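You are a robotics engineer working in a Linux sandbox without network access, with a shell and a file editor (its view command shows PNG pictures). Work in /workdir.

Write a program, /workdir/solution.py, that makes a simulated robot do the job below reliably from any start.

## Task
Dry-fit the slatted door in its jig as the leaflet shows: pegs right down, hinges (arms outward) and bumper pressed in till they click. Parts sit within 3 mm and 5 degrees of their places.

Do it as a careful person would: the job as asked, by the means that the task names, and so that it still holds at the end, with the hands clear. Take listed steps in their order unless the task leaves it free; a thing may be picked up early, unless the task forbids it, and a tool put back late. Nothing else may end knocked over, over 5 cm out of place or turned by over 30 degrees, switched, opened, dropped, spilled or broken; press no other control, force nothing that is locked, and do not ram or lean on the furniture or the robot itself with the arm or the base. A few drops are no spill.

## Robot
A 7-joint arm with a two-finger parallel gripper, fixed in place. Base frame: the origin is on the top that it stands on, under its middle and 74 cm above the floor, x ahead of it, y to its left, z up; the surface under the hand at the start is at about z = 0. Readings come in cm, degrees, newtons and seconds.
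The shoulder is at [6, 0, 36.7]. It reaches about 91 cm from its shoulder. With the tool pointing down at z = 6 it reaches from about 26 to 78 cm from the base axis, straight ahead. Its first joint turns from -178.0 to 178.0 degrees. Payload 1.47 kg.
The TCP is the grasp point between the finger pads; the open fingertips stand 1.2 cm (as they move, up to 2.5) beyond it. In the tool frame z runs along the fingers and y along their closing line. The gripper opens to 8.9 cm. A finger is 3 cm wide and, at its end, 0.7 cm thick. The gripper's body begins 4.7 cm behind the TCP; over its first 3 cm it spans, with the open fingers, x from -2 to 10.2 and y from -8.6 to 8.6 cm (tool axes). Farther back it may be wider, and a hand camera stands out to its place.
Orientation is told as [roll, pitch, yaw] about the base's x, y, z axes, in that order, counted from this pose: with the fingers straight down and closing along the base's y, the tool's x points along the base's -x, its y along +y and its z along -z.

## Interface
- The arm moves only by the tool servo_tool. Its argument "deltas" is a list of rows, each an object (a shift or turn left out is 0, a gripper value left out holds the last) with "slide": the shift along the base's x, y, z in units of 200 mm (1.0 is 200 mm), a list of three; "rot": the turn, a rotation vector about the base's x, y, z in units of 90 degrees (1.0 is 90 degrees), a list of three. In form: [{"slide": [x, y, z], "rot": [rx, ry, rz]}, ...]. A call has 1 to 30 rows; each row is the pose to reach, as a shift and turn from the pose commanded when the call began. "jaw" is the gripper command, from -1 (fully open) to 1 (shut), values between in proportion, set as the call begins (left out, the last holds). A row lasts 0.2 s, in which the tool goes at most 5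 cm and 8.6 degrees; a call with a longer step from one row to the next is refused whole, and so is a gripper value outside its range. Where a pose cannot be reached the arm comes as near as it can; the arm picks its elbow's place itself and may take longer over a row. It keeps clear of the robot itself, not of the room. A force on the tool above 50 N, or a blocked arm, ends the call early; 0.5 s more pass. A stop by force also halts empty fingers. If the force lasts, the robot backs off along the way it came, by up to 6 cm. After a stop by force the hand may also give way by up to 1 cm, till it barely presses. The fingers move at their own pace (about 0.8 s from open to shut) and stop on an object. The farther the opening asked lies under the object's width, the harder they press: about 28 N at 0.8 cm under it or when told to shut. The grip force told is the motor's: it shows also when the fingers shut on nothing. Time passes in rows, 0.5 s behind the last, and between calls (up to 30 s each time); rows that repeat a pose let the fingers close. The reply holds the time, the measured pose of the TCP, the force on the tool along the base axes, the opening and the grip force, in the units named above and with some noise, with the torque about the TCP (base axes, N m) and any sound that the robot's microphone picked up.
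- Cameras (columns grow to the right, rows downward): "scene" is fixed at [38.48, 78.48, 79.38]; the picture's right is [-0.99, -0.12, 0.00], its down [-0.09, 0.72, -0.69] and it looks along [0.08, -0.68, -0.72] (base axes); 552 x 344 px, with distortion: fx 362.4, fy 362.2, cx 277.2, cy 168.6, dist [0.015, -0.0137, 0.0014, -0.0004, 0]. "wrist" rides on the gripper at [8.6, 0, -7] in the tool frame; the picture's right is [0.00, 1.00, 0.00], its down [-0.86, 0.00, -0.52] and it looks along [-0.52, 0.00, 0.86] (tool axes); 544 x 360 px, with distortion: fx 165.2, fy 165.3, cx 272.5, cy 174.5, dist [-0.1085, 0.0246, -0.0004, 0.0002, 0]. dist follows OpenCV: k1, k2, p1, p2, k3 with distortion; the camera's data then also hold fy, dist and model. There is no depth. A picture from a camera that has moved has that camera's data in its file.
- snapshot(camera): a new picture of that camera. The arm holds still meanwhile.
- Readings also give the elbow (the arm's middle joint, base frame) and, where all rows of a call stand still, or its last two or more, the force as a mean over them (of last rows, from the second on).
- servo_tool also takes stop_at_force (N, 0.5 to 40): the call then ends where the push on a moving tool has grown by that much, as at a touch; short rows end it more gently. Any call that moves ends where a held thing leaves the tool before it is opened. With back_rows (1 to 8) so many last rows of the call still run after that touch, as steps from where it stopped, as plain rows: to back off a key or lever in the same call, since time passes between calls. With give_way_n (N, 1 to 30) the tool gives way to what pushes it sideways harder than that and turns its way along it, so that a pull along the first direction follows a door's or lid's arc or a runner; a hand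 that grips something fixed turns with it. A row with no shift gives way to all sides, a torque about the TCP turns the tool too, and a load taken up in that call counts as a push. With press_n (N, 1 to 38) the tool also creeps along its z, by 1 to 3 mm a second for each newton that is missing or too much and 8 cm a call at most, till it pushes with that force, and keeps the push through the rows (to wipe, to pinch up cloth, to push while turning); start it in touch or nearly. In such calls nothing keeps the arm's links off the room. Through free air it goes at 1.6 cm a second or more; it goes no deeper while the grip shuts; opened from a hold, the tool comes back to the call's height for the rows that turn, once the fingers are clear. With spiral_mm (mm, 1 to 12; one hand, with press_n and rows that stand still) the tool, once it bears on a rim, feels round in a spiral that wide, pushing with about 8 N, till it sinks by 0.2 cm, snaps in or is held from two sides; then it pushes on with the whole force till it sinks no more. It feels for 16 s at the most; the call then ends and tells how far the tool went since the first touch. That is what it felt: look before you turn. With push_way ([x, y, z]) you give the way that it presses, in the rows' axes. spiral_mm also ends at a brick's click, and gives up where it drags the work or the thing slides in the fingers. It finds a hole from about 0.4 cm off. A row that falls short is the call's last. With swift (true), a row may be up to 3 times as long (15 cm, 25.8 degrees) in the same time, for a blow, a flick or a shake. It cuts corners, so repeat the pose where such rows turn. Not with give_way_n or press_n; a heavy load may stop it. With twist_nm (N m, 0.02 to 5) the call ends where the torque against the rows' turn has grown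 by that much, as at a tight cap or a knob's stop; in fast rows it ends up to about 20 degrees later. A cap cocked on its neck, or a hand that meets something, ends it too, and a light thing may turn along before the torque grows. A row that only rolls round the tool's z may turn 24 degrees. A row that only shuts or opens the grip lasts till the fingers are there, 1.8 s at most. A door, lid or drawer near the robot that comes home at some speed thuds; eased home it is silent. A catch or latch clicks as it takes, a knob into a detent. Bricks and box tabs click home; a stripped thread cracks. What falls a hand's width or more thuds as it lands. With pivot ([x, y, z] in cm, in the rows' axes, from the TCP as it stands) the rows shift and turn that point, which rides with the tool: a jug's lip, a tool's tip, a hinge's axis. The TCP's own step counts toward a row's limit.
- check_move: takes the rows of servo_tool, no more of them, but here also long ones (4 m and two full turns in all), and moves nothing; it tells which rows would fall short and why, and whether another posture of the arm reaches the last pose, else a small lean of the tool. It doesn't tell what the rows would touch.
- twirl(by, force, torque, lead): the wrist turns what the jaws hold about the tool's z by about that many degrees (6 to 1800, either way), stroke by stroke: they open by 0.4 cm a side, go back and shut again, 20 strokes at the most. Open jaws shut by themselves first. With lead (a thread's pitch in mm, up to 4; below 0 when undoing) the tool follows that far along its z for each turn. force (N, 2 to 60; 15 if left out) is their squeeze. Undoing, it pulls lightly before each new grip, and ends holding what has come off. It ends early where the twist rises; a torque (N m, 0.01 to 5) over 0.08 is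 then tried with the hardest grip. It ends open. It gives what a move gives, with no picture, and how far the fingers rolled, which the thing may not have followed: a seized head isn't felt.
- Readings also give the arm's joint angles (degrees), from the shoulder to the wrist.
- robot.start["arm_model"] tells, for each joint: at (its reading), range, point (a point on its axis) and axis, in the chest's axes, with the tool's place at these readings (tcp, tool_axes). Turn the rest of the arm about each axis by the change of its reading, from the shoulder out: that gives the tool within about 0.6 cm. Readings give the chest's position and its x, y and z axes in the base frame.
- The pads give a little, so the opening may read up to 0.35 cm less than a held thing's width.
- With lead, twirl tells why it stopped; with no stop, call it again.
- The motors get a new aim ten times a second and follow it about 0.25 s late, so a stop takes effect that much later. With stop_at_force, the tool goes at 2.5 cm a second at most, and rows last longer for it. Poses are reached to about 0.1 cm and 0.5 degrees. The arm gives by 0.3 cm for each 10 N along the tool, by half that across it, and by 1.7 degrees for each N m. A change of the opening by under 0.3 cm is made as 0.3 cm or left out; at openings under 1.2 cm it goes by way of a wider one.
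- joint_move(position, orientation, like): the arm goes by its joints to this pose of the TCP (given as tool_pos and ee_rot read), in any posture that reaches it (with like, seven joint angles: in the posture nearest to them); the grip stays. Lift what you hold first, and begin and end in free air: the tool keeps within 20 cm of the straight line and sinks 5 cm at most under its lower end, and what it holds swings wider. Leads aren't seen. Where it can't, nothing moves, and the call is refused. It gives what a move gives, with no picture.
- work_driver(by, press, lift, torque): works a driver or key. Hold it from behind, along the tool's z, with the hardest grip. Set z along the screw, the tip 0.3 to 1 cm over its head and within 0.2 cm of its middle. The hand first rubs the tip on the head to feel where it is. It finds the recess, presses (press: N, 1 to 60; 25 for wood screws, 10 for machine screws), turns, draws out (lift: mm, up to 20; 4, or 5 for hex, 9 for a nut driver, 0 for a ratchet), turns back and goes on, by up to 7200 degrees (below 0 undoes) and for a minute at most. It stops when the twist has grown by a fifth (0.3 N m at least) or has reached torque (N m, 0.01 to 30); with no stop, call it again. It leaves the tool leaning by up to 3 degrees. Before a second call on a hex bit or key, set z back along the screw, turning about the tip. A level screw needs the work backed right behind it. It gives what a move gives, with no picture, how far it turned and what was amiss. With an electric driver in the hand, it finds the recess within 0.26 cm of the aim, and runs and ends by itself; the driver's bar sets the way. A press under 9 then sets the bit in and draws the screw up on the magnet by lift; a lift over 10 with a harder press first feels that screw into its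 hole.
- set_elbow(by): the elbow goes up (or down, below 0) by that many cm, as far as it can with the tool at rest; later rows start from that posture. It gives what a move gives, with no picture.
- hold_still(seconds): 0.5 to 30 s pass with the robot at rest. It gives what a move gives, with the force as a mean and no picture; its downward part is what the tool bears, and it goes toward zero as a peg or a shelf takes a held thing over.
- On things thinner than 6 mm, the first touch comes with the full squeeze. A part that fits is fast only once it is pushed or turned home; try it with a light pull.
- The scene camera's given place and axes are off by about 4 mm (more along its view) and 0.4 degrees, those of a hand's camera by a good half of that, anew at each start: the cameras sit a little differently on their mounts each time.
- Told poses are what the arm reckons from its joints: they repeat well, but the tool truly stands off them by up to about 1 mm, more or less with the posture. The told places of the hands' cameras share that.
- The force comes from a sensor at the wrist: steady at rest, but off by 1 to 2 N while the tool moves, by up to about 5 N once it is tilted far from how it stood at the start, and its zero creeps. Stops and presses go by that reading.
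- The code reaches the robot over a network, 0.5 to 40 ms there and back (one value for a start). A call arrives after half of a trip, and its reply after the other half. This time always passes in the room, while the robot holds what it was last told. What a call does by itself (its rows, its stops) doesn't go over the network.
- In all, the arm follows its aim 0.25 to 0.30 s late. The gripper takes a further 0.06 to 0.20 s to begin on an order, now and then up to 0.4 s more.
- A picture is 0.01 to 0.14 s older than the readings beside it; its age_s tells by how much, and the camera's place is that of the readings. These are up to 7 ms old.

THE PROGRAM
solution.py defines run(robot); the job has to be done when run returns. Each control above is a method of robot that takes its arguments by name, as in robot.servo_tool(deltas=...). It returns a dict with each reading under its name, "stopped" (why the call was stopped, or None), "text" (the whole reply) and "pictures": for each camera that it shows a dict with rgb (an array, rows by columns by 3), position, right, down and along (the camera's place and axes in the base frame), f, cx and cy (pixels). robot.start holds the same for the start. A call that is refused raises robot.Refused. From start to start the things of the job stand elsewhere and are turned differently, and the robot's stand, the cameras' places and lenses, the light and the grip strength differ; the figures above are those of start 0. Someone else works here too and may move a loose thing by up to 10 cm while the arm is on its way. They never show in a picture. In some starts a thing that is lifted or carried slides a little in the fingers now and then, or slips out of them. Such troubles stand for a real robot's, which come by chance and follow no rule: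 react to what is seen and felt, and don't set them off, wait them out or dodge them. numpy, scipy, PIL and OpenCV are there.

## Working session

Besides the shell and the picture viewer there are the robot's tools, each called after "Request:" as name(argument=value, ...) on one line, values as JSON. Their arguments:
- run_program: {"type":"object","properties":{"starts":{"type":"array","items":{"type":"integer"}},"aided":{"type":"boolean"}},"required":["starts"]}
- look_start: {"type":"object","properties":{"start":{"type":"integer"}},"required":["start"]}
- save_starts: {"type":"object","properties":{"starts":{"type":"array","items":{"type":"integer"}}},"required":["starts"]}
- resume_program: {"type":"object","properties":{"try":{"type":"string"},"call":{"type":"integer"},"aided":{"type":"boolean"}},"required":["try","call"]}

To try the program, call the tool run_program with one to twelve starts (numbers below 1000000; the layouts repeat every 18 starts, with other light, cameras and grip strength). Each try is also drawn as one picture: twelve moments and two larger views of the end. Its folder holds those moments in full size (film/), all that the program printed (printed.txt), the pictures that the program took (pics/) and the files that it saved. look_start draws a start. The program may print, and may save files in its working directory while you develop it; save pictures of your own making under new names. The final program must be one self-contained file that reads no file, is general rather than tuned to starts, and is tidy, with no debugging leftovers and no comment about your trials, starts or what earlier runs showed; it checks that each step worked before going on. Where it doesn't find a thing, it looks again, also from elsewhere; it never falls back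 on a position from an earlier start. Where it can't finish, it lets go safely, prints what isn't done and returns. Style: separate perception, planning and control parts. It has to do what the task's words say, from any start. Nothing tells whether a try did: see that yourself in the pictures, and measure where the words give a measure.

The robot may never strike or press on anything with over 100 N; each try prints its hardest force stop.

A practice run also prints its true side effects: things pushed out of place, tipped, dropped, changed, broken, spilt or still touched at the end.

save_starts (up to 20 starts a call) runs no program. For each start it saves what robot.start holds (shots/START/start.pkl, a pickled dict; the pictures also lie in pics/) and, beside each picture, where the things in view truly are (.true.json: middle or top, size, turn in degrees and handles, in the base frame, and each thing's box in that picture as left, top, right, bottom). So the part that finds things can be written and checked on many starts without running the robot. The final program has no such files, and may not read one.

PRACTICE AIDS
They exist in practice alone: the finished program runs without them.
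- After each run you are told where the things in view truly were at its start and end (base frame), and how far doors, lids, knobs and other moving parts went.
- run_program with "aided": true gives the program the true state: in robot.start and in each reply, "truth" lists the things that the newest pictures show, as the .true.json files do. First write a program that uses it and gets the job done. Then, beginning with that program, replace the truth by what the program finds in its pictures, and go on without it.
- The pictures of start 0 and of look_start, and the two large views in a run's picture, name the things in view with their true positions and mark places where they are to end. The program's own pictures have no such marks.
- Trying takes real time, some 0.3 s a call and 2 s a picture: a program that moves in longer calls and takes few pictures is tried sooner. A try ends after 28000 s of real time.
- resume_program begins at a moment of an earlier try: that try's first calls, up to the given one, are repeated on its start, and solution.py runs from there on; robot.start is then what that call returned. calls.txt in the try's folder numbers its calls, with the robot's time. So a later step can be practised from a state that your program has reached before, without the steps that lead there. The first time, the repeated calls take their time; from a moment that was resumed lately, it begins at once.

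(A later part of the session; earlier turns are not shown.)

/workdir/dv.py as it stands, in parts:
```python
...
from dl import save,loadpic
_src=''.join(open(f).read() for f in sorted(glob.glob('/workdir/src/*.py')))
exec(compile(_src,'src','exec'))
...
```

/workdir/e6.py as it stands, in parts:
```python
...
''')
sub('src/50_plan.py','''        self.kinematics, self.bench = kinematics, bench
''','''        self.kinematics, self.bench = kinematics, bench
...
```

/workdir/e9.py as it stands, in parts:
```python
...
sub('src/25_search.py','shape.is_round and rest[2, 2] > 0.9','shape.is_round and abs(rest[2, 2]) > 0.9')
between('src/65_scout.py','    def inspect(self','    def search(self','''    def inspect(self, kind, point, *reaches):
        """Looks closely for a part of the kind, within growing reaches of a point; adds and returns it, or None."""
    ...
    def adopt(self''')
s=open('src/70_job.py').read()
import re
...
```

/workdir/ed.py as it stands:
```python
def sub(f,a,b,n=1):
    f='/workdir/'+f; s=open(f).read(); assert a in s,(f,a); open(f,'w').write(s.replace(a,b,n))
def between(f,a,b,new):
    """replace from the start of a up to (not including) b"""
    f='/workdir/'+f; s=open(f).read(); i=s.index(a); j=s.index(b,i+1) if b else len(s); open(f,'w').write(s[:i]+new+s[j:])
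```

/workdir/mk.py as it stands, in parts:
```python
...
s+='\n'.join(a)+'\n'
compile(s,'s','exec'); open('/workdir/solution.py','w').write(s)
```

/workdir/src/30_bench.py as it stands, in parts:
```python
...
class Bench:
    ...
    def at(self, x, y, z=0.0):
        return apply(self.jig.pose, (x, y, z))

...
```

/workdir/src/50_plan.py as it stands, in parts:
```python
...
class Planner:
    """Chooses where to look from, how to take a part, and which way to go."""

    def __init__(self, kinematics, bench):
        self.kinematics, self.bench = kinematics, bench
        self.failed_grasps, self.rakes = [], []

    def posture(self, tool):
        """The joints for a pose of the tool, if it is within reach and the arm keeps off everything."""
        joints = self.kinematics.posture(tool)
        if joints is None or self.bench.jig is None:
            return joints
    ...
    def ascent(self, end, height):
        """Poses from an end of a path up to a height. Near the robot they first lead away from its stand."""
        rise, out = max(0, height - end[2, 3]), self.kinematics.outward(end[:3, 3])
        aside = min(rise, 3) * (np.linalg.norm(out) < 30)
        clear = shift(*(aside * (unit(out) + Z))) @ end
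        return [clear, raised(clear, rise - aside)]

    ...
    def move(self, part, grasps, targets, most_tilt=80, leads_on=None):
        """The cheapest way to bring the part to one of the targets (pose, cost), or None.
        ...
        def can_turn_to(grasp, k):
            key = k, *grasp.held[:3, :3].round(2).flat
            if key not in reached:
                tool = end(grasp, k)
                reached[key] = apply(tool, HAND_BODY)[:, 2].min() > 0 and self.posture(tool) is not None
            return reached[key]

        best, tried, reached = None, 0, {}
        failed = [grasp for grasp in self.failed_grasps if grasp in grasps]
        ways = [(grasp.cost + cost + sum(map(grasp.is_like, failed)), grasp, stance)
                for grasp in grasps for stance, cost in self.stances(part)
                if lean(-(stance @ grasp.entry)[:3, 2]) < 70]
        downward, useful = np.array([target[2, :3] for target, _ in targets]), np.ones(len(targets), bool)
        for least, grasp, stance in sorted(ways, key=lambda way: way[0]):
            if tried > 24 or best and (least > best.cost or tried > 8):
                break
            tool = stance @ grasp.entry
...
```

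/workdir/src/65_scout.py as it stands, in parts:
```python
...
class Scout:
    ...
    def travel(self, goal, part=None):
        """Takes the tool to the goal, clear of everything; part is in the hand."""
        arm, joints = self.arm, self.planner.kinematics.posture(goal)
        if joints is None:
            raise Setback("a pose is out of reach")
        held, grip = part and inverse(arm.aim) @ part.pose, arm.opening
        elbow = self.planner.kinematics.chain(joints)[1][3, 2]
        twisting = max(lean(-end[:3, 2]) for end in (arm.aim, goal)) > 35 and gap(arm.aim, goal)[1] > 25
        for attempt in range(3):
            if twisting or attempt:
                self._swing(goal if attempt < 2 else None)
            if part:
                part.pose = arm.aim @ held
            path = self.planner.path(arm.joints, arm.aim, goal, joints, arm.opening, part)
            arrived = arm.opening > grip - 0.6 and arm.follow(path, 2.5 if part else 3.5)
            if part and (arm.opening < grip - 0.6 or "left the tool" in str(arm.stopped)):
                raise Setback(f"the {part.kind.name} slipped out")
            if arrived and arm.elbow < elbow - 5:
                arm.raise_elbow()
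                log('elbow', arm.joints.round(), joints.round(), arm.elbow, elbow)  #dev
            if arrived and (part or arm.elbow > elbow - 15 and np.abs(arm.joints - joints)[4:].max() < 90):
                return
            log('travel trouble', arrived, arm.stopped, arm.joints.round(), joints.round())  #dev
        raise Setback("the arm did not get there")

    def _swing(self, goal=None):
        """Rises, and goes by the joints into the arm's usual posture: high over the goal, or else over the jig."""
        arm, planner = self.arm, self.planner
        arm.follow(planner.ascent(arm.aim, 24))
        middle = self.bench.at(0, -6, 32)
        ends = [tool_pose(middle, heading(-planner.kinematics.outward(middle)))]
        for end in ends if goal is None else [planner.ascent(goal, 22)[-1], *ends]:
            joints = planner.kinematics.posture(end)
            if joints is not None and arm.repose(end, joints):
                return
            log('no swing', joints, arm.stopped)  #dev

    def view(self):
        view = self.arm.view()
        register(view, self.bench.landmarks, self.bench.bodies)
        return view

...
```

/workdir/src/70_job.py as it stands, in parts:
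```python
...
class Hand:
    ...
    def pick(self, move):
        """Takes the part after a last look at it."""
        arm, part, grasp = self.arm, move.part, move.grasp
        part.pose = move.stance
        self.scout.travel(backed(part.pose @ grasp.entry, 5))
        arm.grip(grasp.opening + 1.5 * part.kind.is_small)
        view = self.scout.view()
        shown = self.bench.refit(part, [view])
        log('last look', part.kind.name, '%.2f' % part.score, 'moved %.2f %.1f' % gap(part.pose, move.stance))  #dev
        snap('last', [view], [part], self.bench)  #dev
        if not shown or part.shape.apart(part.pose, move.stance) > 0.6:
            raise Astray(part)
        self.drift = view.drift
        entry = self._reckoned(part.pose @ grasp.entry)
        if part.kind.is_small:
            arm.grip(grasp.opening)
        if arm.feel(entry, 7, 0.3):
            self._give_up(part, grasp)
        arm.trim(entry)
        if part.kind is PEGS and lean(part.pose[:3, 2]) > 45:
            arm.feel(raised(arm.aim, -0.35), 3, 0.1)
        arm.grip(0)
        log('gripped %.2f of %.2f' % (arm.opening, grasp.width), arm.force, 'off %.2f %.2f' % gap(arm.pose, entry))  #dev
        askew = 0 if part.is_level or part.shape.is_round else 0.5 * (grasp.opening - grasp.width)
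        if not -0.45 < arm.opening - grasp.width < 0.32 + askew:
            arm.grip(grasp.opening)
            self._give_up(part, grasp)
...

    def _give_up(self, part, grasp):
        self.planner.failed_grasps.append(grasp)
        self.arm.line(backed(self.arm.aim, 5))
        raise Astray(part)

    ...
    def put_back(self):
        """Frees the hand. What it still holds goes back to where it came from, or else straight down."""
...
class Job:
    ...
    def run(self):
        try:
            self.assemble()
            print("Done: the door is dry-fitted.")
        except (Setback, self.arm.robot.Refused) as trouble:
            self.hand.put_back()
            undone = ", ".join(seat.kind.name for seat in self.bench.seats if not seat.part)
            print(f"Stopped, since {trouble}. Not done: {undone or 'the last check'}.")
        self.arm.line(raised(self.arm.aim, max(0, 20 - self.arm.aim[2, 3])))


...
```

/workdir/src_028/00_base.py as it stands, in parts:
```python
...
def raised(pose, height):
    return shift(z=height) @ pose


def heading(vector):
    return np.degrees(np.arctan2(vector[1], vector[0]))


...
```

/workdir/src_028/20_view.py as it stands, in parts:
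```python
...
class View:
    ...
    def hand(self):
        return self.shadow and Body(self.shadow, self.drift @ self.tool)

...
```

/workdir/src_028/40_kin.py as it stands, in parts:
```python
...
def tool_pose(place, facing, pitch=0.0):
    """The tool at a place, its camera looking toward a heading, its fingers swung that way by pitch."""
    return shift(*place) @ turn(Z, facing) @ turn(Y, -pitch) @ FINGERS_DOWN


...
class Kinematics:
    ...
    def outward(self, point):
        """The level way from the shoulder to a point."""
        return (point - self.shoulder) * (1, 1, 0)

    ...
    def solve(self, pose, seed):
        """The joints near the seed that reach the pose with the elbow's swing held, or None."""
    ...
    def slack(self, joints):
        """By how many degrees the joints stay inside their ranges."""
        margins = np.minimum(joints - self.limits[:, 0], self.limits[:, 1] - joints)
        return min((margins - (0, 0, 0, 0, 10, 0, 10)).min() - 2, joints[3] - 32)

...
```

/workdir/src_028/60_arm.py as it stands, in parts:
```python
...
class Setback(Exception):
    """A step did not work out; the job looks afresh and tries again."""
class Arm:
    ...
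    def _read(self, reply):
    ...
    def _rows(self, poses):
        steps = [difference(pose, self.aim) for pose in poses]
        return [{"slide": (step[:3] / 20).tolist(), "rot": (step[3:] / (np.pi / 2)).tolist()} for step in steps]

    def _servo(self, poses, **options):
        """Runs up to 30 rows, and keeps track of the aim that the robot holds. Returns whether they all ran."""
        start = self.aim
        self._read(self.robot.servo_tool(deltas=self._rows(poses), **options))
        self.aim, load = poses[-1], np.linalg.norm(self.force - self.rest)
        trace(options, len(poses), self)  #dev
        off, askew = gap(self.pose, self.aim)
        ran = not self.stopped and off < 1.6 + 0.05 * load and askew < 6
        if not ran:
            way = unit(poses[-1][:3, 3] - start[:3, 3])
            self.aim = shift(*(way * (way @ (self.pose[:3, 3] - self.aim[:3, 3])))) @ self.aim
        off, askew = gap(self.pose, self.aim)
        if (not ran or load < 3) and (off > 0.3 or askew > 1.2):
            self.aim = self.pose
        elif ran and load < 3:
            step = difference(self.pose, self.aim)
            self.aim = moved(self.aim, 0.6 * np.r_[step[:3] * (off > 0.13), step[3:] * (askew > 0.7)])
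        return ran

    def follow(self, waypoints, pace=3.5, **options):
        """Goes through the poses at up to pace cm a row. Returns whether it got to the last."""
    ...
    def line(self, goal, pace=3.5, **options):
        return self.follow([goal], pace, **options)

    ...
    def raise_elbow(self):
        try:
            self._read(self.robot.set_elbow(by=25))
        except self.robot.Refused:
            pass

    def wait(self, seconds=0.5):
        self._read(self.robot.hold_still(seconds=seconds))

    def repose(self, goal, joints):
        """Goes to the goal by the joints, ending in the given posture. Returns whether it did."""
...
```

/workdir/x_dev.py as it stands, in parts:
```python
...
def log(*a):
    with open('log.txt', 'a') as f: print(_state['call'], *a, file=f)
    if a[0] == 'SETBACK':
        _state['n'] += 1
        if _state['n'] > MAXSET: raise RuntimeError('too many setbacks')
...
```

```bash
cd /workdir; python3 - <<'E'
from ed import *
sub('src/50_plan.py','self.failed_grasps, self.rakes = [], []','self.misses, self.rakes = [], []')
sub('src/50_plan.py','''    """Chooses where to look from, how to take a part, and which way to go."""
''','''    """Chooses where to look from, how to take a part, and which way to go.
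    It shuns the grasps that have missed at a place, and the rakes that have left a part there."""
''')
sub('src/50_plan.py','failed = [grasp for grasp in self.failed_grasps if grasp in grasps]','failed = [grasp for grasp, place in self.misses if grasp in grasps and np.linalg.norm(place - part.place) < 2]')
sub('src/70_job.py','''        part.pose = move.stance
        self.scout.travel''','''        part.pose = move.stance
        self.planner.misses.append((grasp, part.place))
        self.scout.travel''')
sub('src/70_job.py','''            self._give_up(part, grasp)
        arm.trim''','''            self._give_up(part)
        arm.trim''')
sub('src/70_job.py','''            self._give_up(part, grasp)
        self.part,''','''            self._give_up(part)
        self.planner.misses.pop()
        self.part,''')
sub('src/70_job.py','''    def _give_up(self, part, grasp):
        self.planner.failed_grasps.append(grasp)
''','''    def _give_up(self, part):
''')
sub('src/65_scout.py','self._swing(goal if attempt < 2 else None)','self._swing(*(goal, joints) * (attempt < 2))')
between('src/65_scout.py','    def _swing(','    def view(self)','''    def _swing(self, goal=None, posture=None):
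        """Rises, and goes by the joints to high over the goal, near its posture, or else to over the jig."""
        arm, kinematics = self.arm, self.planner.kinematics
        arm.follow(self.planner.ascent(arm.aim, 24))
        if goal is not None:
            above = self.planner.ascent(goal, 22)[-1]
            for joints in (kinematics.solve(above, posture), kinematics.posture(above)):
                if joints is not None and kinematics.slack(joints) > -8 and arm.repose(above, joints):
                    return
                log('no swing', joints, arm.stopped)  #dev
        middle = self.bench.at(0, -6, 32)
        above = tool_pose(middle, heading(-kinematics.outward(middle)))
        arm.repose(above, kinematics.posture(above))

''')
sub('src/65_scout.py','''            if twisting or attempt:
                self._swing(*(goal, joints) * (attempt < 2))
''','''            if twisting or attempt:
                self._swing(goal if attempt < 2 else None, joints)
''')
sub('src/60_arm.py','''        self._read(self.robot.servo_tool(deltas=self._rows(poses), **options))
''','''        try:
            self._read(self.robot.servo_tool(deltas=self._rows(poses), **options))
        except self.robot.Refused as refusal:
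            raise Setback("a move was refused") from refusal
''')
sub('src/60_arm.py','''        try:
            self._read(self.robot.set_elbow(by=25))
        except self.robot.Refused:
            pass

    def wait(self, seconds=0.5):
        self._read(self.robot.hold_still(seconds=seconds))
''','''        with contextlib.suppress(self.robot.Refused):
            self._read(self.robot.set_elbow(by=25))
''')
sub('src/70_job.py','''        except (Setback, self.arm.robot.Refused) as trouble:
            self.hand.put_back()
            undone = ", ".join(seat.kind.name for seat in self.bench.seats if not seat.part)
            print(f"Stopped, since {trouble}. Not done: {undone or 'the last check'}.")
        self.arm.line(raised(self.arm.aim, max(0, 20 - self.arm.aim[2, 3])))
''','''        except Setback as trouble:
            undone = ", ".join(seat.kind.name for seat in self.bench.seats if not seat.part)
            print(f"Stopped, since {trouble}. Not done: {undone or 'the last check'}.")
        with contextlib.suppress(Setback):
            self.hand.put_back()
            self.arm.line(raised(self.arm.aim, max(0, 20 - self.arm.aim[2, 3])))
''')
E
grep -n "\.wait(" src/*.py; cat src/10_shape.py src/20_view.py
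```

```text
# ======================================================================================
# Perception: the shapes of the things
# ======================================================================================

def patch(x0, x1, y0, y1, z, step=1.0):
    """Points spread over a level rectangle."""
    xs, ys = (np.linspace(a, b, int(abs(b - a) / step) + 1) for a, b in ((x0, x1), (y0, y1)))
    return np.array([(x, y, z) for x in xs for y in ys])


def box_points(box, step):
    """Points spread over a box's faces."""
    axes = [np.linspace(a, b, int(np.ceil(abs(b - a) / step)) + 1) for a, b in np.reshape(box, (3, 2))]
    grid = np.stack(np.meshgrid(*axes), -1).reshape(-1, 3)
    return grid[((grid == grid.min(0)) | (grid == grid.max(0))).any(1)]


class Solid:
    """A union of boxes (x0, x1, y0, y1, z0, z1) and upright cylinders (x, y, radius, z0, z1),
    less the bores, which are given like the cylinders."""

    def __init__(self, boxes=(), rounds=(), bores=()):
        self.boxes = np.sort(np.array(boxes, float).reshape(-1, 3, 2), axis=2)
        self.rounds, self.bores = (np.array(each, float).reshape(-1, 5) for each in (rounds, bores))
        bounds = [*self.boxes, *([(x - r, x + r), (y - r, y + r), (a, b)] for x, y, r, a, b in self.rounds)]
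        self.low, self.high = np.min(bounds, axis=(0, 2)), np.max(bounds, axis=(0, 2))
        self.corners = np.array(list(itertools.product(*zip(self.low, self.high))))
        self.middle, self.radius = (self.low + self.high) / 2, np.linalg.norm(self.high - self.low) / 2

    def distance(self, points):
        """Each point's distance from the solid; below zero inside."""
        def nearest(over):
            each = np.linalg.norm(np.maximum(over, 0), axis=-1) + np.minimum(over.max(-1), 0)
            return each.min(1, initial=np.inf)

        def over_rounds(x, y, radius, low, high):
            radial = np.hypot(points[:, :1] - x, points[:, 1:2] - y) - radius
            return np.stack([radial, np.maximum(low - points[:, 2:], points[:, 2:] - high)], -1)

        over_boxes = np.maximum(self.boxes[:, :, 0] - points[:, None], points[:, None] - self.boxes[:, :, 1])
        whole = np.minimum(nearest(over_boxes), nearest(over_rounds(*self.rounds.T)))
        return np.maximum(whole, -nearest(over_rounds(*self.bores.T[:4], np.inf)))

    def skin(self, step):
        """Points spread over the solid's faces."""
        pieces = [box_points(box, step) for box in self.boxes]
        for x, y, radius, low, high in self.rounds:
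            angles = np.radians(np.arange(0, 360, 15))
            ring = np.c_[x + radius * np.cos(angles), y + radius * np.sin(angles), 0 * angles]
            pieces += [ring + z * Z for z in np.linspace(low, high, int((high - low) / step) + 2)]
        return np.concatenate(pieces)

    def hides(self, points, eye):
        """Whether the solid lies between each point and the eye."""
        ray = eye - points
        ray = np.where(np.abs(ray) < 1e-9, 1e-9, ray)
        hidden = np.zeros(len(points), bool)
        a, b = (self.low - points) / ray, (self.high - points) / ray
        near = np.maximum(np.minimum(a, b).max(1), 0) < np.minimum(np.maximum(a, b).min(1), 1)
        if not near.any():
            return hidden
        points, ray = points[near, None], ray[near, None]
        if len(self.boxes):
            a, b = (self.boxes[:, :, 0] - points) / ray, (self.boxes[:, :, 1] - points) / ray
            hit = np.maximum(np.minimum(a, b).max(2), 0) < np.minimum(np.maximum(a, b).min(2), 1)
            hidden[near] = hit.any(1)
        if len(self.rounds):
            offset = points[..., :2] - self.rounds[:, :2]
            square = (ray[..., :2] ** 2).sum(-1)
            middle = -(offset * ray[..., :2]).sum(-1) / square
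            half = np.sqrt(np.maximum(middle ** 2 - ((offset ** 2).sum(-1) - self.rounds[:, 2] ** 2) / square, 0))
            a, b = ((self.rounds[:, k] - points[..., 2]) / ray[..., 2] for k in (3, 4))
            enter = np.maximum(np.maximum(np.minimum(a, b), middle - half), 0)
            hidden[near] |= (enter < np.minimum(np.minimum(np.maximum(a, b), middle + half), 1)).any(1)
        return hidden


class Shape(Solid):
    """A solid with its edges, and with circles (middle, normal, radius) drawn on it for screw heads.
    paint lists (colour, points that show it); twins are the turns that leave the shape as it is.
    Edges under floor lie in shadow and tell nothing."""

    def __init__(self, boxes=(), rounds=(), bores=(), circles=(), paint=(), twins=(), step=0.3, floor=-np.inf):
        super().__init__(boxes, rounds, bores)
        self.step, self.paint, self.twins = step, paint, [np.eye(4), *twins]
        self.is_round = not len(self.boxes)
        pieces = [self._box_edges(box) for box in self.boxes]
        for x, y, radius, low, high in self.rounds:
            for z, side in ((low, -1), (high, 1)):
                points, along, out = self._ring((x, y, z), Z, radius)
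                pieces.append(self._creases(points, along, out, np.tile(side * Z, (len(out), 1))))
        plain = sum(len(piece[0]) for piece in pieces)
        mouths = [((x, y, high), Z, radius) for x, y, radius, _, high in self.bores]
        for middle, normal, radius in [*mouths, *circles]:
            points, along, out = self._ring(middle, normal, radius)
            pieces.append((points, along, np.tile(normal, (len(out), 1))))
        points, along, out = (np.concatenate(column) for column in zip(*pieces))
        keep = np.unique(np.round(np.c_[points / step * 1.5, np.abs(along)]), axis=0, return_index=True)[1]
        keep = np.sort(keep)
        self.points, self.along, self.out = points[keep], along[keep], out[keep]
        self.telling = np.where(keep < plain, 1.0, 12 * step) * (self.points[:, 2] > floor)
        self.cloud = self.skin(3 * step)

    def _ring(self, middle, normal, radius):
        count = max(16, int(2 * np.pi * radius / self.step))
        angle = np.arange(count) * 2 * np.pi / count
        axes = frame(np.roll(normal, 1), normal)[:3, :3]
        out = np.c_[np.cos(angle), np.sin(angle)] @ axes[:, :2].T
        return middle + radius * out, np.cross(normal, out), out

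    def _box_edges(self, box):
        edges = []
        for axis in range(3):
            first, second = (axis + 1) % 3, (axis + 2) % 3
            count = int((box[axis, 1] - box[axis, 0]) / self.step)
            for i, j in itertools.product((0, 1), repeat=2):
                points = np.zeros((count, 3))
                points[:, axis] = np.interp(np.arange(count) + 0.5, (0, count), box[axis])
                points[:, first], points[:, second] = box[first, i], box[second, j]
                ones = np.ones((count, 1))
                axes = np.eye(3)
                edges.append(self._creases(points, ones * axes[axis], ones * axes[first] * (2 * i - 1),
                                           ones * axes[second] * (2 * j - 1)))
        return [np.concatenate(column) for column in zip(*edges)]

    def _creases(self, points, along, first, second):
        """Keeps the points at which the whole solid has an edge, with the way out of it."""
        ways = np.stack([first + second, first - second, second - first, -first - second], 1)
        free = self.distance((points[:, None] + 0.01 * ways).reshape(-1, 3)).reshape(-1, 4) > 0
        keep = free.sum(1) % 2 == 1
        return points[keep], along[keep], unit((ways * free[..., None]).sum(1)[keep])

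    def apart(self, pose, other):
        """How far the shape's corners lie apart at two poses, whichever way round it is taken."""
        corners = self.corners * (Z if self.is_round else 1)
        return min(np.linalg.norm(apply(pose @ twin, corners) - apply(other, corners), axis=1).max()
                   for twin in self.twins)

    def edges(self, eye):
        """The edge points that show from the eye, their directions, their ways out and how telling they are."""
        pieces = [(self.points, self.along, self.out, self.telling)]
        for x, y, radius, low, high in self.rounds:
            away = np.hypot(eye[0] - x, eye[1] - y)
            if away > 1.5 * radius:
                count = max(3, int((high - low) / self.step))
                heights = np.interp(np.arange(count) + 0.5, (0, count), (low, high))
                for side in (-1, 1):
                    angle = np.arctan2(eye[1] - y, eye[0] - x) + side * np.arccos(radius / away)
                    out = np.tile((np.cos(angle), np.sin(angle), 0), (count, 1))
                    points = radius * out + (x, y, 0) + heights[:, None] * Z
                    pieces.append((points, np.tile(Z, (count, 1)), out, np.ones(count)))
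        points, along, out, telling = (np.concatenate(column) for column in zip(*pieces))
        shown = ~self.hides(points + 0.012 * out, eye)
        return points[shown], along[shown], out[shown], telling[shown]


# ======================================================================================
# Perception: pictures, and fitting shapes to their edges
# ======================================================================================

class Mount:
    """How a camera truly sits, relative to its told pose, and the tint in which it shows grey."""

    def __init__(self):
        self.pose, self.grey = np.eye(4), np.array([0.02, -0.06])


def camera_pose(picture):
    return frame(picture["right"], picture["along"], picture["position"])


def hand_shadow(opening):
    """A solid that covers the hand as its own camera sees it."""
    tip, half = finger_reach(opening), opening / 2
    boxes = [(-4, 3.9, -9, 9, -14, -5.4)]
    for side in (-1, 1):
        boxes += [(-1.65, 1.65, side * (half - 0.08), side * (half + 0.85), tip - 4.5, tip + 0.15),
                  (-1.2, 1.2, side * half, side * (half + 1.45), tip - 4.5, tip - 0.6),
                  (-2, 2, side * min(half - 0.1, 1.5), side * (half + 2.2), -9, tip - 4.6),
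                  (-2, 2, side * (half - 0.1), side * (half + 2.2), -9, tip - 3.5),
                  (-2, 2, side * half, side * 9, -9, tip - 4.6)]
    return Solid(boxes)


class View:
    """A picture with its camera. tool and opening are given for the camera on the hand.
    drift takes the poses that the arm reckoned for this picture to where they truly were."""

    def __init__(self, picture, mount, tool=None, opening=None):
        self.rgb, self.mount, self.tool, self.drift = picture["rgb"], mount, tool, np.eye(4)
        self.told = camera_pose(picture)
        self.focal = np.array([picture["f"], picture.get("fy", picture["f"])])
        self.centre = np.array([picture["cx"], picture["cy"]])
        self.lens = np.array(picture.get("dist", np.zeros(5)), float)
        self.smooth = cv2.GaussianBlur(self.rgb.astype(np.float32), (0, 0), 0.7)
        self.slopes = [cv2.Sobel(self.smooth, -1, i, 1 - i, scale=1 / 8) for i in (1, 0)]
        self.light = cv2.GaussianBlur(self.smooth.mean(2), (0, 0), 2.5) + 40
        self.brightness = float(np.median(self.rgb[::4, ::4]))
        self.shadow = None if tool is None else hand_shadow(opening)

    @property
    def hand(self):
        return self.shadow and Body(self.shadow, self.drift @ self.tool)

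    @property
    def pose(self):
        return self.drift @ self.told @ self.mount.pose

    @property
    def eye(self):
        return self.pose[:3, 3]

    def pixels_of_local(self, local):
        depth = np.maximum(local[..., 2], 1e-3)
        x, y = local[..., 0] / depth, local[..., 1] / depth
        k1, k2, p1, p2, k3 = self.lens
        r2 = np.minimum(x * x + y * y, 50)
        gain = 1 + r2 * (k1 + r2 * (k2 + r2 * k3))
        bent = np.stack([x * gain + 2 * p1 * x * y + p2 * (r2 + 2 * x * x),
                         y * gain + p1 * (r2 + 2 * y * y) + 2 * p2 * x * y], -1)
        return bent * self.focal + self.centre

    def pixels(self, points):
        return self.pixels_of_local(apply(inverse(self.pose), points))

    def inside(self, pixels, margin=4):
        return ((pixels > margin) & (pixels < np.array(self.rgb.shape[1::-1]) - 1 - margin)).all(-1)

    def clear(self, parts=(), fixtures=()):
        """The mask of the pixels that show neither the hand, nor the parts, nor the fixtures' edges."""
        mask = np.zeros(self.rgb.shape[:2], np.uint8)
        mask[2:-2, 2:-2] = 1
        clouds = [apply(self.hand.pose, box_points(box, 1.5)) for box in self.shadow.boxes] if self.hand else []
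        for part in parts:
            points = apply(part.pose, part.shape.points + 0.1 * part.shape.out)
            rank = np.argsort(part.shape.points[:, np.argmax(part.shape.high - part.shape.low)])
            clouds += [points[rank[int(a * len(rank)):int((a + 0.4) * len(rank))]] for a in (0, 0.2, 0.4, 0.6)]
        for cloud in clouds:
            local = apply(inverse(self.pose), cloud)
            pixels = self.pixels_of_local(local[local[:, 2] > 0.4 * np.linalg.norm(local, axis=1)])
            if len(pixels):
                cv2.fillConvexPoly(mask, cv2.convexHull(np.round(pixels).astype(np.int32)), 0)
        for fixture in fixtures:
            points, pixels, normals, _ = self.outline(fixture)
            length = 0.6 * fixture.shape.step * self.focal[0] / np.linalg.norm(points - self.eye, axis=1)
            runs = normals[:, ::-1] * (1, -1) * length[:, None]
            cv2.polylines(mask, np.round(np.stack([pixels - runs, pixels + runs], 1)).astype(np.int32), False, 0, 3)
        return mask

    def sees(self, points, others=()):
        """Whether the points are in the picture and behind neither the hand nor the others."""
        seen = self.inside(self.pixels(points))
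        for body in ([self.hand] if self.hand else []) + list(others):
            if seen.any():
                seen[seen] = ~body.hides(points[seen], self.eye)
        return seen

    def outline(self, body, others=()):
        """The body's visible edge points, their pixels, the edges' normals there and how telling they are."""
        points, along, out, telling = body.shape.edges(apply(inverse(body.pose), self.eye))
        axes = body.pose[:3, :3].T
        points, along, out = apply(body.pose, points), along @ axes, out @ axes
        seen = self.sees(points + 0.06 * out, [other for other in others if other is not body])
        points, along, telling = points[seen], along[seen], telling[seen]
        pixels = self.pixels(points)
        run = self.pixels(points + 0.01 * along) - pixels
        across = np.linalg.norm(run, axis=1) > 0.002 * self.focal[0] / np.linalg.norm(points - self.eye, axis=1)
        return points[across], pixels[across], unit(run[across, ::-1] * (1, -1)), telling[across]

    def contrast(self, pixels, normals, offsets):
        """The strength of edges across the normals, at these offsets from the pixels."""
        spots = (pixels[:, None] + offsets[:, None] * normals[:, None]).astype(np.float32)
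        dx, dy = (cv2.remap(slope, spots, None, cv2.INTER_CUBIC) for slope in self.slopes)
        nx, ny = normals[:, 0, None, None], normals[:, 1, None, None]
        power = ((dx * nx + dy * ny) ** 2 - (dx * ny - dy * nx) ** 2).mean(-1)
        return np.sqrt(np.maximum(power, 0)) / cv2.remap(self.light, pixels[:, None].astype(np.float32), None,
                                                         cv2.INTER_LINEAR, borderMode=cv2.BORDER_REPLICATE)

    def nearest_edges(self, pixels, normals, reach):
        """The offset to the likeliest edge along each normal, and how clear it is (0 to 1)."""
        offsets = np.arange(-reach - 1, reach + 1.01, 0.5)
        strength = self.contrast(pixels, normals, offsets)
        inner = strength[:, 2:-2]
        peaks = (inner >= strength[:, 1:-3]) & (inner > strength[:, 3:-1])
        clear = inner ** 2 / (inner ** 2 + 0.025 ** 2)
        best = (peaks * clear * np.sqrt(inner) * np.exp(-(offsets[2:-2] / reach) ** 2 * 1.5)).argmax(1)
        rows = np.arange(len(pixels))
        before, at, after = (strength[rows, best + k] for k in (0, 2, 4))
        fine = np.clip(0.5 * (before - after) / np.minimum(before - 2 * at + after, -1e-6), -0.5, 0.5)
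        return offsets[best + 2] + fine, clear[rows, best] * peaks[rows, best]


def crowded(pixels, normals, span=3.5):
    """Marks edge points that have another edge running alongside, too close to tell apart."""
    marks = np.zeros(len(pixels), bool)
    i, j = cKDTree(pixels).query_pairs(span + 1, output_type="ndarray").T
    across = np.abs(((pixels[i] - pixels[j]) * normals[i]).sum(1))
    close = (np.abs((normals[i] * normals[j]).sum(1)) > 0.97) & (across > 0.6) & (across < span)
    marks[i[close]] = marks[j[close]] = True
    return marks


def measure_edges(view, body, others, reach):
    """Pairs the body's edges with the picture's: points in the body's frame, normals, targets, weights."""
    points, pixels, normals, telling = view.outline(body, others)
    if len(points) < 3:
        return None
    offsets, weights = view.nearest_edges(pixels, normals, reach)
    weights = weights * np.where(crowded(pixels, normals), 0.15, 1.0) * (telling > 0)
    return apply(inverse(body.pose), points), normals, (pixels * normals).sum(1) + offsets, weights


def edge_errors(view, body, pairs, pivot=None):
    """The pairs' errors in pixels, with their derivatives by the body's and by the camera's steps."""
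    points, normals, targets, _ = pairs
    points = apply(body.pose, points)
    local = apply(inverse(view.pose), points)
    at = (view.pixels_of_local(local + 1e-3 * np.r_[np.zeros((1, 3)), np.eye(3)][:, None]) * normals).sum(-1)
    slope = (at[1:] - at[0]).T / 1e-3
    world = slope @ view.pose[:3, :3].T
    levers = points - (body.place if pivot is None else pivot)
    return targets - at[0], np.c_[world, np.cross(levers, world)], -np.c_[slope, np.cross(local, slope)]


def spread(across, up, tilt, spin):
    """The stiffness of a belief in a pose, from its deviations in cm and degrees."""
    return np.diag(1 / np.array([across, across, up, *np.radians([tilt, tilt, spin])]) ** 2)


def least_squares(terms, scale, stiffness, offset):
    """One robust step. terms are (errors, derivatives, weights); offset is the way gone from the belief."""
    normal, pull = stiffness.copy(), -stiffness @ offset
    for errors, rows, weights in terms:
        weights = weights / (1 + (errors / scale) ** 2) ** 2 * min(1.0, 1 / scale) * 0.5
        normal += rows.T @ (rows * weights[:, None])
        pull += rows.T @ (errors * weights)
    return np.linalg.solve(normal, pull)


def carry(bodies, pose):
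    """Takes the first body to the pose, and the others along with it."""
    motion = pose @ inverse(bodies[0].pose)
    for rider in bodies[1:]:
        rider.pose = motion @ rider.pose
    bodies[0].pose = pose


def fit(body, views, belief, reaches=(6, 3, 2), others=(), riders=()):
    """Moves the body, with what rides on it, till the edges lie on those of the views."""
    start, bodies = body.pose, [body, *riders]
    for reach in reaches:
        found = [(view, each, measure_edges(view, each, others, reach)) for view in views for each in bodies]
        for scale in (0.6 * reach, 0.4 * reach, 0.3 * reach):
            terms = [(*edge_errors(view, each, pairs, body.place)[:2], pairs[3]) for view, each, pairs in found if pairs]
            carry(bodies, moved(body.pose, least_squares(terms, scale, belief, difference(body.pose, start))))


def register(view, landmarks, others):
    """Sets the view's drift so that it shows the landmarks where they are known to be."""
    reckoned, offset = view.told @ view.mount.pose, np.zeros(6)
    for reach in (3, 2):
        found = [(body, measure_edges(view, body, others, reach)) for body in landmarks]
        for scale in (0.5 * reach, 0.3 * reach):
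            terms = [(*edge_errors(view, body, pairs)[::2], pairs[3]) for body, pairs in found if pairs]
            offset += least_squares(terms, scale, spread(0.03, 0.03, 0.04, 0.04), offset)
            view.drift = reckoned @ twist(offset) @ inverse(reckoned)


def calibrate(mount, bodies, sightings, scales):
    """Moves the bodies and the mount to agree with the sightings: (view, body, pairs)."""
    starts = [body.pose for body in bodies] + [np.eye(4)]
    stiffness = block_diag(*[spread(2, 0.15, 0.15, 3)] * len(bodies), spread(0.3, 0.3, 0.3, 0.3))
    for scale in scales:
        terms = []
        for view, body, pairs in sightings:
            if pairs:
                errors, by_body, by_mount = edge_errors(view, body, pairs)
                rows = np.zeros((len(errors), len(starts), 6))
                rows[:, bodies.index(body)], rows[:, -1] = by_body, by_mount
                terms.append((errors, rows.reshape(len(errors), -1), pairs[3]))
        offset = np.concatenate([difference(each.pose, start) for each, start in zip([*bodies, mount], starts)])
        *steps, mount_step = least_squares(terms, scale, stiffness, offset).reshape(-1, 6)
        for body, step in zip(bodies, steps):
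            body.pose = moved(body.pose, step)
        mount.pose = mount.pose @ twist(mount_step)


def lengthwise(headings, weights):
    """Marks the edges that run about the commonest way."""
    commonest = np.degrees(np.angle(np.sum(weights * np.exp(2j * np.radians(headings))))) / 2
    return np.abs(wrap(2 * (headings - commonest))) < 60


def balanced(along, across):
    """One score from those of a shape's lengthwise and other edges: mere parallel lines get little."""
    return along ** 0.6 * across ** 0.4


def support(body, views, others=(), masks=None):
    """The share of the body's edges that the views bear out. Outside the masks an edge proves little."""
    totals, counts = np.zeros(2), np.ones(2)
    for k, view in enumerate(views):
        _, pixels, normals, telling = view.outline(body, others)
        if len(pixels) >= 3:
            offsets, clear = view.nearest_edges(pixels, normals, 2)
            borne = clear * np.exp(-(offsets / 1.3) ** 2)
            if masks:
                columns, rows = np.round(pixels).astype(int).T
                borne = np.where(masks[k][rows, columns], borne, 0.5 * borne)
            along = lengthwise(heading(normals.T), telling)
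            groups = np.array([along, ~along]) * telling
            totals, counts = totals + groups @ borne, counts + groups.sum(1)
    return balanced(*(totals / counts))
```

```bash
cd /workdir; cat src/25_search.py; sed -n 80,90p src/12_parts.py
```

```text
# ======================================================================================
# Perception: searching a stretch of the bench for a shape
# ======================================================================================

UPRIGHT = np.eye(4)
FLAT = spread(1.5, 0.02, 0.03, 4)

# Log ratios red/green and blue/green against neutral grey, and their tolerance.
COLOURS = {"grey": (-0.01, 0.0, 0.07), "fibre": (0.17, -0.24, 0.09), "red": (0.62, -0.07, 0.25),
           "oak": (0.17, -0.28, 0.11), "walnut": (0.27, -0.19, 0.1), "green": (-0.14, -0.09, 0.07),
           "beech": (0.37, -0.52, 0.15), "steel": (0.04, -0.06, 0.11), "black": (0.01, -0.02, 0.15)}


def tint(rgb):
    return np.log((rgb[..., ::2] + 4) / (rgb[..., 1:2] + 4))


def likeness(view, rgb, colour):
    """How well these pixels match a colour, from 0 to 1."""
    *wanted, tolerance = COLOURS[colour]
    match = np.exp(-0.5 * ((tint(rgb) - view.mount.grey - wanted) ** 2).sum(-1) / tolerance ** 2)
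    if colour == "black":
        match = match / (1 + (rgb.mean(-1) / max(70, 0.75 * view.brightness)) ** 6)
    return match


def colours_at(view, points):
    return cv2.remap(view.smooth, view.pixels(points)[None].astype(np.float32), None, cv2.INTER_LINEAR)[0]


def colour_match(body, views, others=()):
    """How well the body's faces show their colours in the views, from 0 to 1."""
    shares = []
    for colour, points in body.shape.paint:
        points, found = apply(body.pose, points), []
        for view in views:
            seen = view.sees(points, [other for other in others if other is not body])
            if seen.any():
                found.append(likeness(view, colours_at(view, points[seen]), colour))
        if found:
            shares.append(np.concatenate(found).mean())
    return float(np.mean(shares)) if shares else 0.0


def stands_out(body, views, others=()):
    """How well colour alone tells the pixels inside a round body's outline from those around it, from 0 to 1."""
    shares, middle = [], apply(body.pose, body.shape.middle)
    for view in views:
        inside, window = np.zeros((2, *view.rgb.shape[:2]), np.uint8)
        for cylinder in body.shape.rounds:
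            points = apply(body.pose, Solid(rounds=[cylinder]).skin(0.2))
            points = points[view.sees(points + 0.1 * unit(view.eye - points), others)]
            if len(points):
                hull = cv2.convexHull(np.round(16 * view.pixels(points)).astype(np.int32))
                cv2.fillConvexPoly(inside, hull, 1, shift=4)
        size = 1.3 * body.shape.radius * view.focal[0] / np.linalg.norm(middle - view.eye)
        cv2.circle(window, np.round(view.pixels(middle)).astype(int).tolist(), int(size), 1, -1)
        window = window * view.clear() > 0
        rgb, labels = view.smooth[window], inside[window].astype(float)
        if 20 < labels.sum() < len(labels) - 20:
            looks = np.c_[np.log(rgb.mean(1) + 8), 3 * tint(rgb)]
            guesses = labels[cKDTree(looks).query(looks, 16)[1][:, 1:]].mean(1)
            shares.append(1 - np.mean((guesses - labels) ** 2) / labels.var())
    return max(0.0, float(np.mean(shares))) if shares else 0.0


def bare_table(spots):
    return np.zeros(spots.shape[:-1])


class Chart:
    """What the views show of a level stretch of the bench besides the known things, as maps at any height."""

    def __init__(self, views, masks, origin, limits, cell, margin):
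        self.views, self.masks, self.origin, self.cell = views, masks, origin, cell
        self.border = int(margin / cell) + 2
        self.xs, self.ys = (np.arange(a - self.border * cell, b + self.border * cell, cell)
                            for a, b in np.reshape(limits, (2, 2)))
        self.layer = max(0.4, 1.5 * cell)
        self._flat, self._maps = {}, {}

    def _flattened(self, level):
        if level not in self._flat:
            grid = apply(self.origin, np.stack(np.broadcast_arrays(self.xs, self.ys[:, None], level * self.layer), -1))
            self._flat[level] = []
            for view, mask in zip(self.views, self.masks):
                pixels = view.pixels(grid).astype(np.float32)
                clear = cv2.remap(mask, pixels, None, cv2.INTER_NEAREST) > 0
                rates = [np.linalg.norm(np.gradient(pixels, axis=k), axis=-1) for k in (0, 1)]
                rate = np.sqrt(rates[0] * rates[1]) + 1e-6
                if clear.any():
                    blur = max(0.1, 0.4 * float(np.percentile(rate[clear], 70)) - 0.4)
                    rgb = cv2.remap(cv2.GaussianBlur(view.smooth, (0, 0), blur), pixels, None, cv2.INTER_LINEAR,
                                    borderMode=cv2.BORDER_REPLICATE)
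                    self._flat[level].append((view, rgb, np.minimum(rate, 1), clear * rate))
        return self._flat[level]

    def _blend(self, level, measure):
        """The views' mean, which counts for less where only one of them shows the place."""
        flat = self._flattened(level)
        weights = [weight for *_, weight in flat] + [np.full((len(self.ys), len(self.xs)), 1e-3)]
        total = np.sum(weights, axis=0) + 0.6 * np.max(weights, axis=0)
        return sum(measure(view, rgb, rate) * weight for view, rgb, rate, weight in flat) / total

    @staticmethod
    def _edge_field(view, rgb, rate):
        dx, dy = (cv2.Sobel(rgb, -1, i, 1 - i, scale=1 / 8) for i in (1, 0))
        light = cv2.GaussianBlur(rgb.mean(2), (0, 0), 2) + 40
        field = ((dx + 1j * dy) ** 2).mean(2) / (light * rate) ** 2
        return field / (np.abs(field) + 0.03 ** 2)

    def map(self, level, what):
        """The map of a colour, or of edges that run in one of twelve directions."""
        if (level, what) not in self._maps:
            if what in COLOURS:
                values = self._blend(level, lambda view, rgb, rate: likeness(view, rgb, what))
            elif what == "edges":
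                values = self._blend(level, self._edge_field)
            else:
                values = np.maximum(-(self.map(level, "edges") * np.exp(-2j * np.pi * what / 12)).real, 0)
            self._maps[level, what] = values.astype(np.complex64 if what == "edges" else np.float32)
        return self._maps[level, what]

    def _mean_at(self, points, kinds, window):
        """For each place in the window, the mean of the maps at these points around it."""
        left, top, width, height = window
        spots = np.round(points / (self.cell, self.cell, self.layer)).astype(int) + (left, top, 0)
        spots = {(*spot, kind) for spot, kind in zip(spots.tolist(), kinds)}
        total = np.zeros((height, width), np.float32)
        for i, j, level, kind in spots:
            total += self.map(level, kind)[j:j + height, i:i + width]
        return total / max(len(spots), 1)

    def _floors(self, ground, slack):
        """The heights to lie on, each with its window and the places in it that are near that height."""
        inner = slice(self.border, -self.border)
        heights = ground(np.stack(np.meshgrid(self.xs[inner], self.ys[inner]), -1))
        for height in np.unique(heights):
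            places = cv2.dilate((heights == height).astype(np.uint8), np.ones((2 * int(slack / self.cell) + 1,) * 2))
            left, top, across, down = cv2.boundingRect(places)
            yield height, (left + self.border, top + self.border, across, down), places[top:top + down, left:left + across]

    def search(self, shape, rests, spins, count, apart, ground=bare_table):
        """The best poses of the shape, lying on the ground in one of the rests, spun by one of the angles."""
        found = []
        for (height, window, places), rest in itertools.product(self._floors(ground, 0.3 * shape.radius), rests):
            points, along, _, telling = shape.edges(apply(inverse(rest), (0, 0, 1e3)))
            along = along @ rest[:3, :3].T
            chosen = np.flatnonzero((np.abs(along[:, 2]) < 0.8) & (telling > 0))[::max(1, len(points) // 200)]
            points, headings = points[chosen], heading(along[chosen].T)
            group = lengthwise(headings, 1)
            for spin in spins[:1] if shape.is_round and abs(rest[2, 2]) > 0.9 else spins:
                pose = turn(Z, spin) @ raised(rest, height)
                ways = np.round((headings + spin) / 15).astype(int) % 12
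                edges = [self._mean_at(apply(pose, points[some]), ways[some].tolist(), window) for some in (group, ~group)]
                colours = [self._mean_at(apply(pose, spots), itertools.repeat(colour), window)
                           for colour, spots in shape.paint]
                score = balanced(*edges) * (0.1 + np.mean(colours, axis=0)) * places
                peaks = np.argwhere((score == cv2.dilate(score, np.ones((7, 7), np.uint8))) & (score > 0.02))
                for j, i in peaks[np.argsort(-score[tuple(peaks.T)])[:count]]:
                    found.append((score[j, i], self.origin @ shift(self.xs[i + window[0]], self.ys[j + window[1]]) @ pose))
        best = []
        for score, pose in sorted(found, key=lambda entry: -entry[0])[:200 * count]:
            if len(best) < count and all(apart(pose, other) for _, other in best):
                best.append((score, pose))
        return best


def find_fixture(shape, views, origin, limits, spins, cell=0.25):
    """The likeliest pose of a flat shape that stands on the table, as a body; None if there is no sign of it."""
    chart = Chart(views, [view.clear() for view in views], origin, limits, cell, shape.radius)
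    found = chart.search(shape, [UPRIGHT], spins, 4, lambda pose, other: shape.apart(pose, other) > 3 * cell)
    bodies = [Body(shape, pose) for _, pose in found]
    for body in bodies:
        fit(body, views, FLAT, (5, 3, 2))
    return max(bodies, key=lambda body: support(body, views) * colour_match(body, views), default=None)



def finger_reach(opening):
    """How far the fingertips stand beyond the TCP at this opening."""
    return float(np.interp(opening, (0, 1, 2, 3.5, 5, 6, 7, 8, 8.9),
                           (2.43, 2.49, 2.51, 2.46, 2.3, 2.12, 1.88, 1.56, 1.22)))
```

```bash
cd /workdir; python3 - <<'E'
from ed import *
between('src/65_scout.py','    def _swing(','    def view(self)','''    def _swing(self, goal=None, posture=None):
        """Rises, and goes by the joints to high over the goal, near its posture, or else to over the jig."""
        arm, kinematics = self.arm, self.planner.kinematics
        arm.follow(self.planner.ascent(arm.aim, 24))
        middle = self.bench.at(0, -6, 32)
        home = tool_pose(middle, heading(-kinematics.outward(middle)))
        ends = [(home, kinematics.posture(home))]
        if goal is not None:
            above = self.planner.ascent(goal, 22)[-1]
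            ends = [(above, kinematics.solve(above, posture)), (above, kinematics.posture(above)), *ends]
        for end, joints in ends:
            if joints is not None and kinematics.slack(joints) > -8 and arm.repose(end, joints):
                return
            log('no swing', joints, arm.stopped)  #dev

''')
E
cat > fin.py <<'E'
"""Builds the final solution.py (to argv[1] or solution.py) and lints it."""
import glob,ast,sys,re,collections
parts=[]
for f in sorted(glob.glob('/workdir/src/*.py')):
    s=''.join(l for l in open(f) if not l.rstrip().endswith('#dev'))
    parts.append(s.strip('\n'))
s='\n\n\n'.join(parts)+'\n'
s=re.sub(r'\n{4,}','\n\n\n',s)
open(sys.argv[1] if len(sys.argv)>1 else '/workdir/solution.py','w').write(s)
t=ast.parse(s)
for i,l in enumerate(s.split('\n'),1):
    if len(l)>120: print('long',i,len(l),l.strip()[:70])
words=collections.Counter(re.findall(r'[A-Za-z_]\w*',s))
for n in ast.walk(t):
    if isinstance(n,(ast.FunctionDef,ast.ClassDef)) and words[n.name]<2 and not n.name.startswith('__'): print('unused',n.name)
    if isinstance(n,ast.FunctionDef):
        st={x.id for x in ast.walk(n) if isinstance(x,ast.Name) and isinstance(x.ctx,ast.Store)}|{a.arg for a in n.args.args}
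        ld={x.id for x in ast.walk(n) if isinstance(x,ast.Name) and isinstance(x.ctx,ast.Load)}
        if st-ld-{'_','self'}: print('unused local',n.name,st-ld-{'_','self'})
    if isinstance(n,ast.Attribute) and isinstance(n.ctx,ast.Store) and not any(isinstance(x,ast.Attribute) and isinstance(x.ctx,ast.Load) and x.attr==n.attr for x in ast.walk(t)): print('unread attr',n.attr)
import builtins
defd={x.id for x in ast.walk(t) if isinstance(x,ast.Name) and isinstance(x.ctx,ast.Store)}|{x.name for x in ast.walk(t) if isinstance(x,(ast.FunctionDef,ast.ClassDef,ast.ExceptHandler))}|{x.arg for x in ast.walk(t) if isinstance(x,ast.arg)}|{a.asname or a.name for x in ast.walk(t) if isinstance(x,(ast.Import,ast.ImportFrom)) for a in x.names}|set(dir(builtins))
print('undefined',{x.id for x in ast.walk(t) if isinstance(x,ast.Name)}-defd, len(s.split('\n')),'lines')
for n in t.body:
    if isinstance(n,ast.Assign):
        for x in ast.walk(n.targets[0]):
            if isinstance(x,ast.Name) and words[x.id]<2: print('unused global',x.id)
E
python3 fin.py /tmp/final.py
```

```text
long 281 121 boxes += [(12.08 * x, 13.62 * x, 8.45 * y, 15 * y, 2, 2.62), (4.45 * x
long 546 121 terms = [(*edge_errors(view, each, pairs, body.place)[:2], pairs[3]) f
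long 748 123 yield height, (left + self.border, top + self.border, across, down), p
long 762 123 edges = [self._mean_at(apply(pose, points[some]), ways[some].tolist(),
long 768 123 found.append((score[j, i], self.origin @ shift(self.xs[i + window[0]],
long 985 124 """Sets the part squarely on what is under it, upright or in another o
long 1234 124 HAND_BODY = np.concatenate([box_points((-2.2, 2.2, -6, 6, -8, -4.7), 1
long 1235 122 box_points((6.8, 10.3, -1.8, 1.8, -10, -5), 1.2), box_points((-6.8, -4
long 1314 123 PEGS: (grasps_of(PEG, [Y], [(0, 0, z) for z in (0, 0.8, 1.5)], either_
long 1337 121 spare[k] = next((drop - 1 for drop in np.arange(1, spare[k] + 1) if no
long 1633 124 self.camera = moved(self.camera, difference(inverse(self.pose) @ camer
long 1919 123 SLIDES = [shift(x, 0, z) @ turn(Y, pitch) for x in either_way(0, 0.4) 
unused local _edge_field {'view'}
unused local lower {'touched'}
unread attr reply
undefined set() 2277 lines
```

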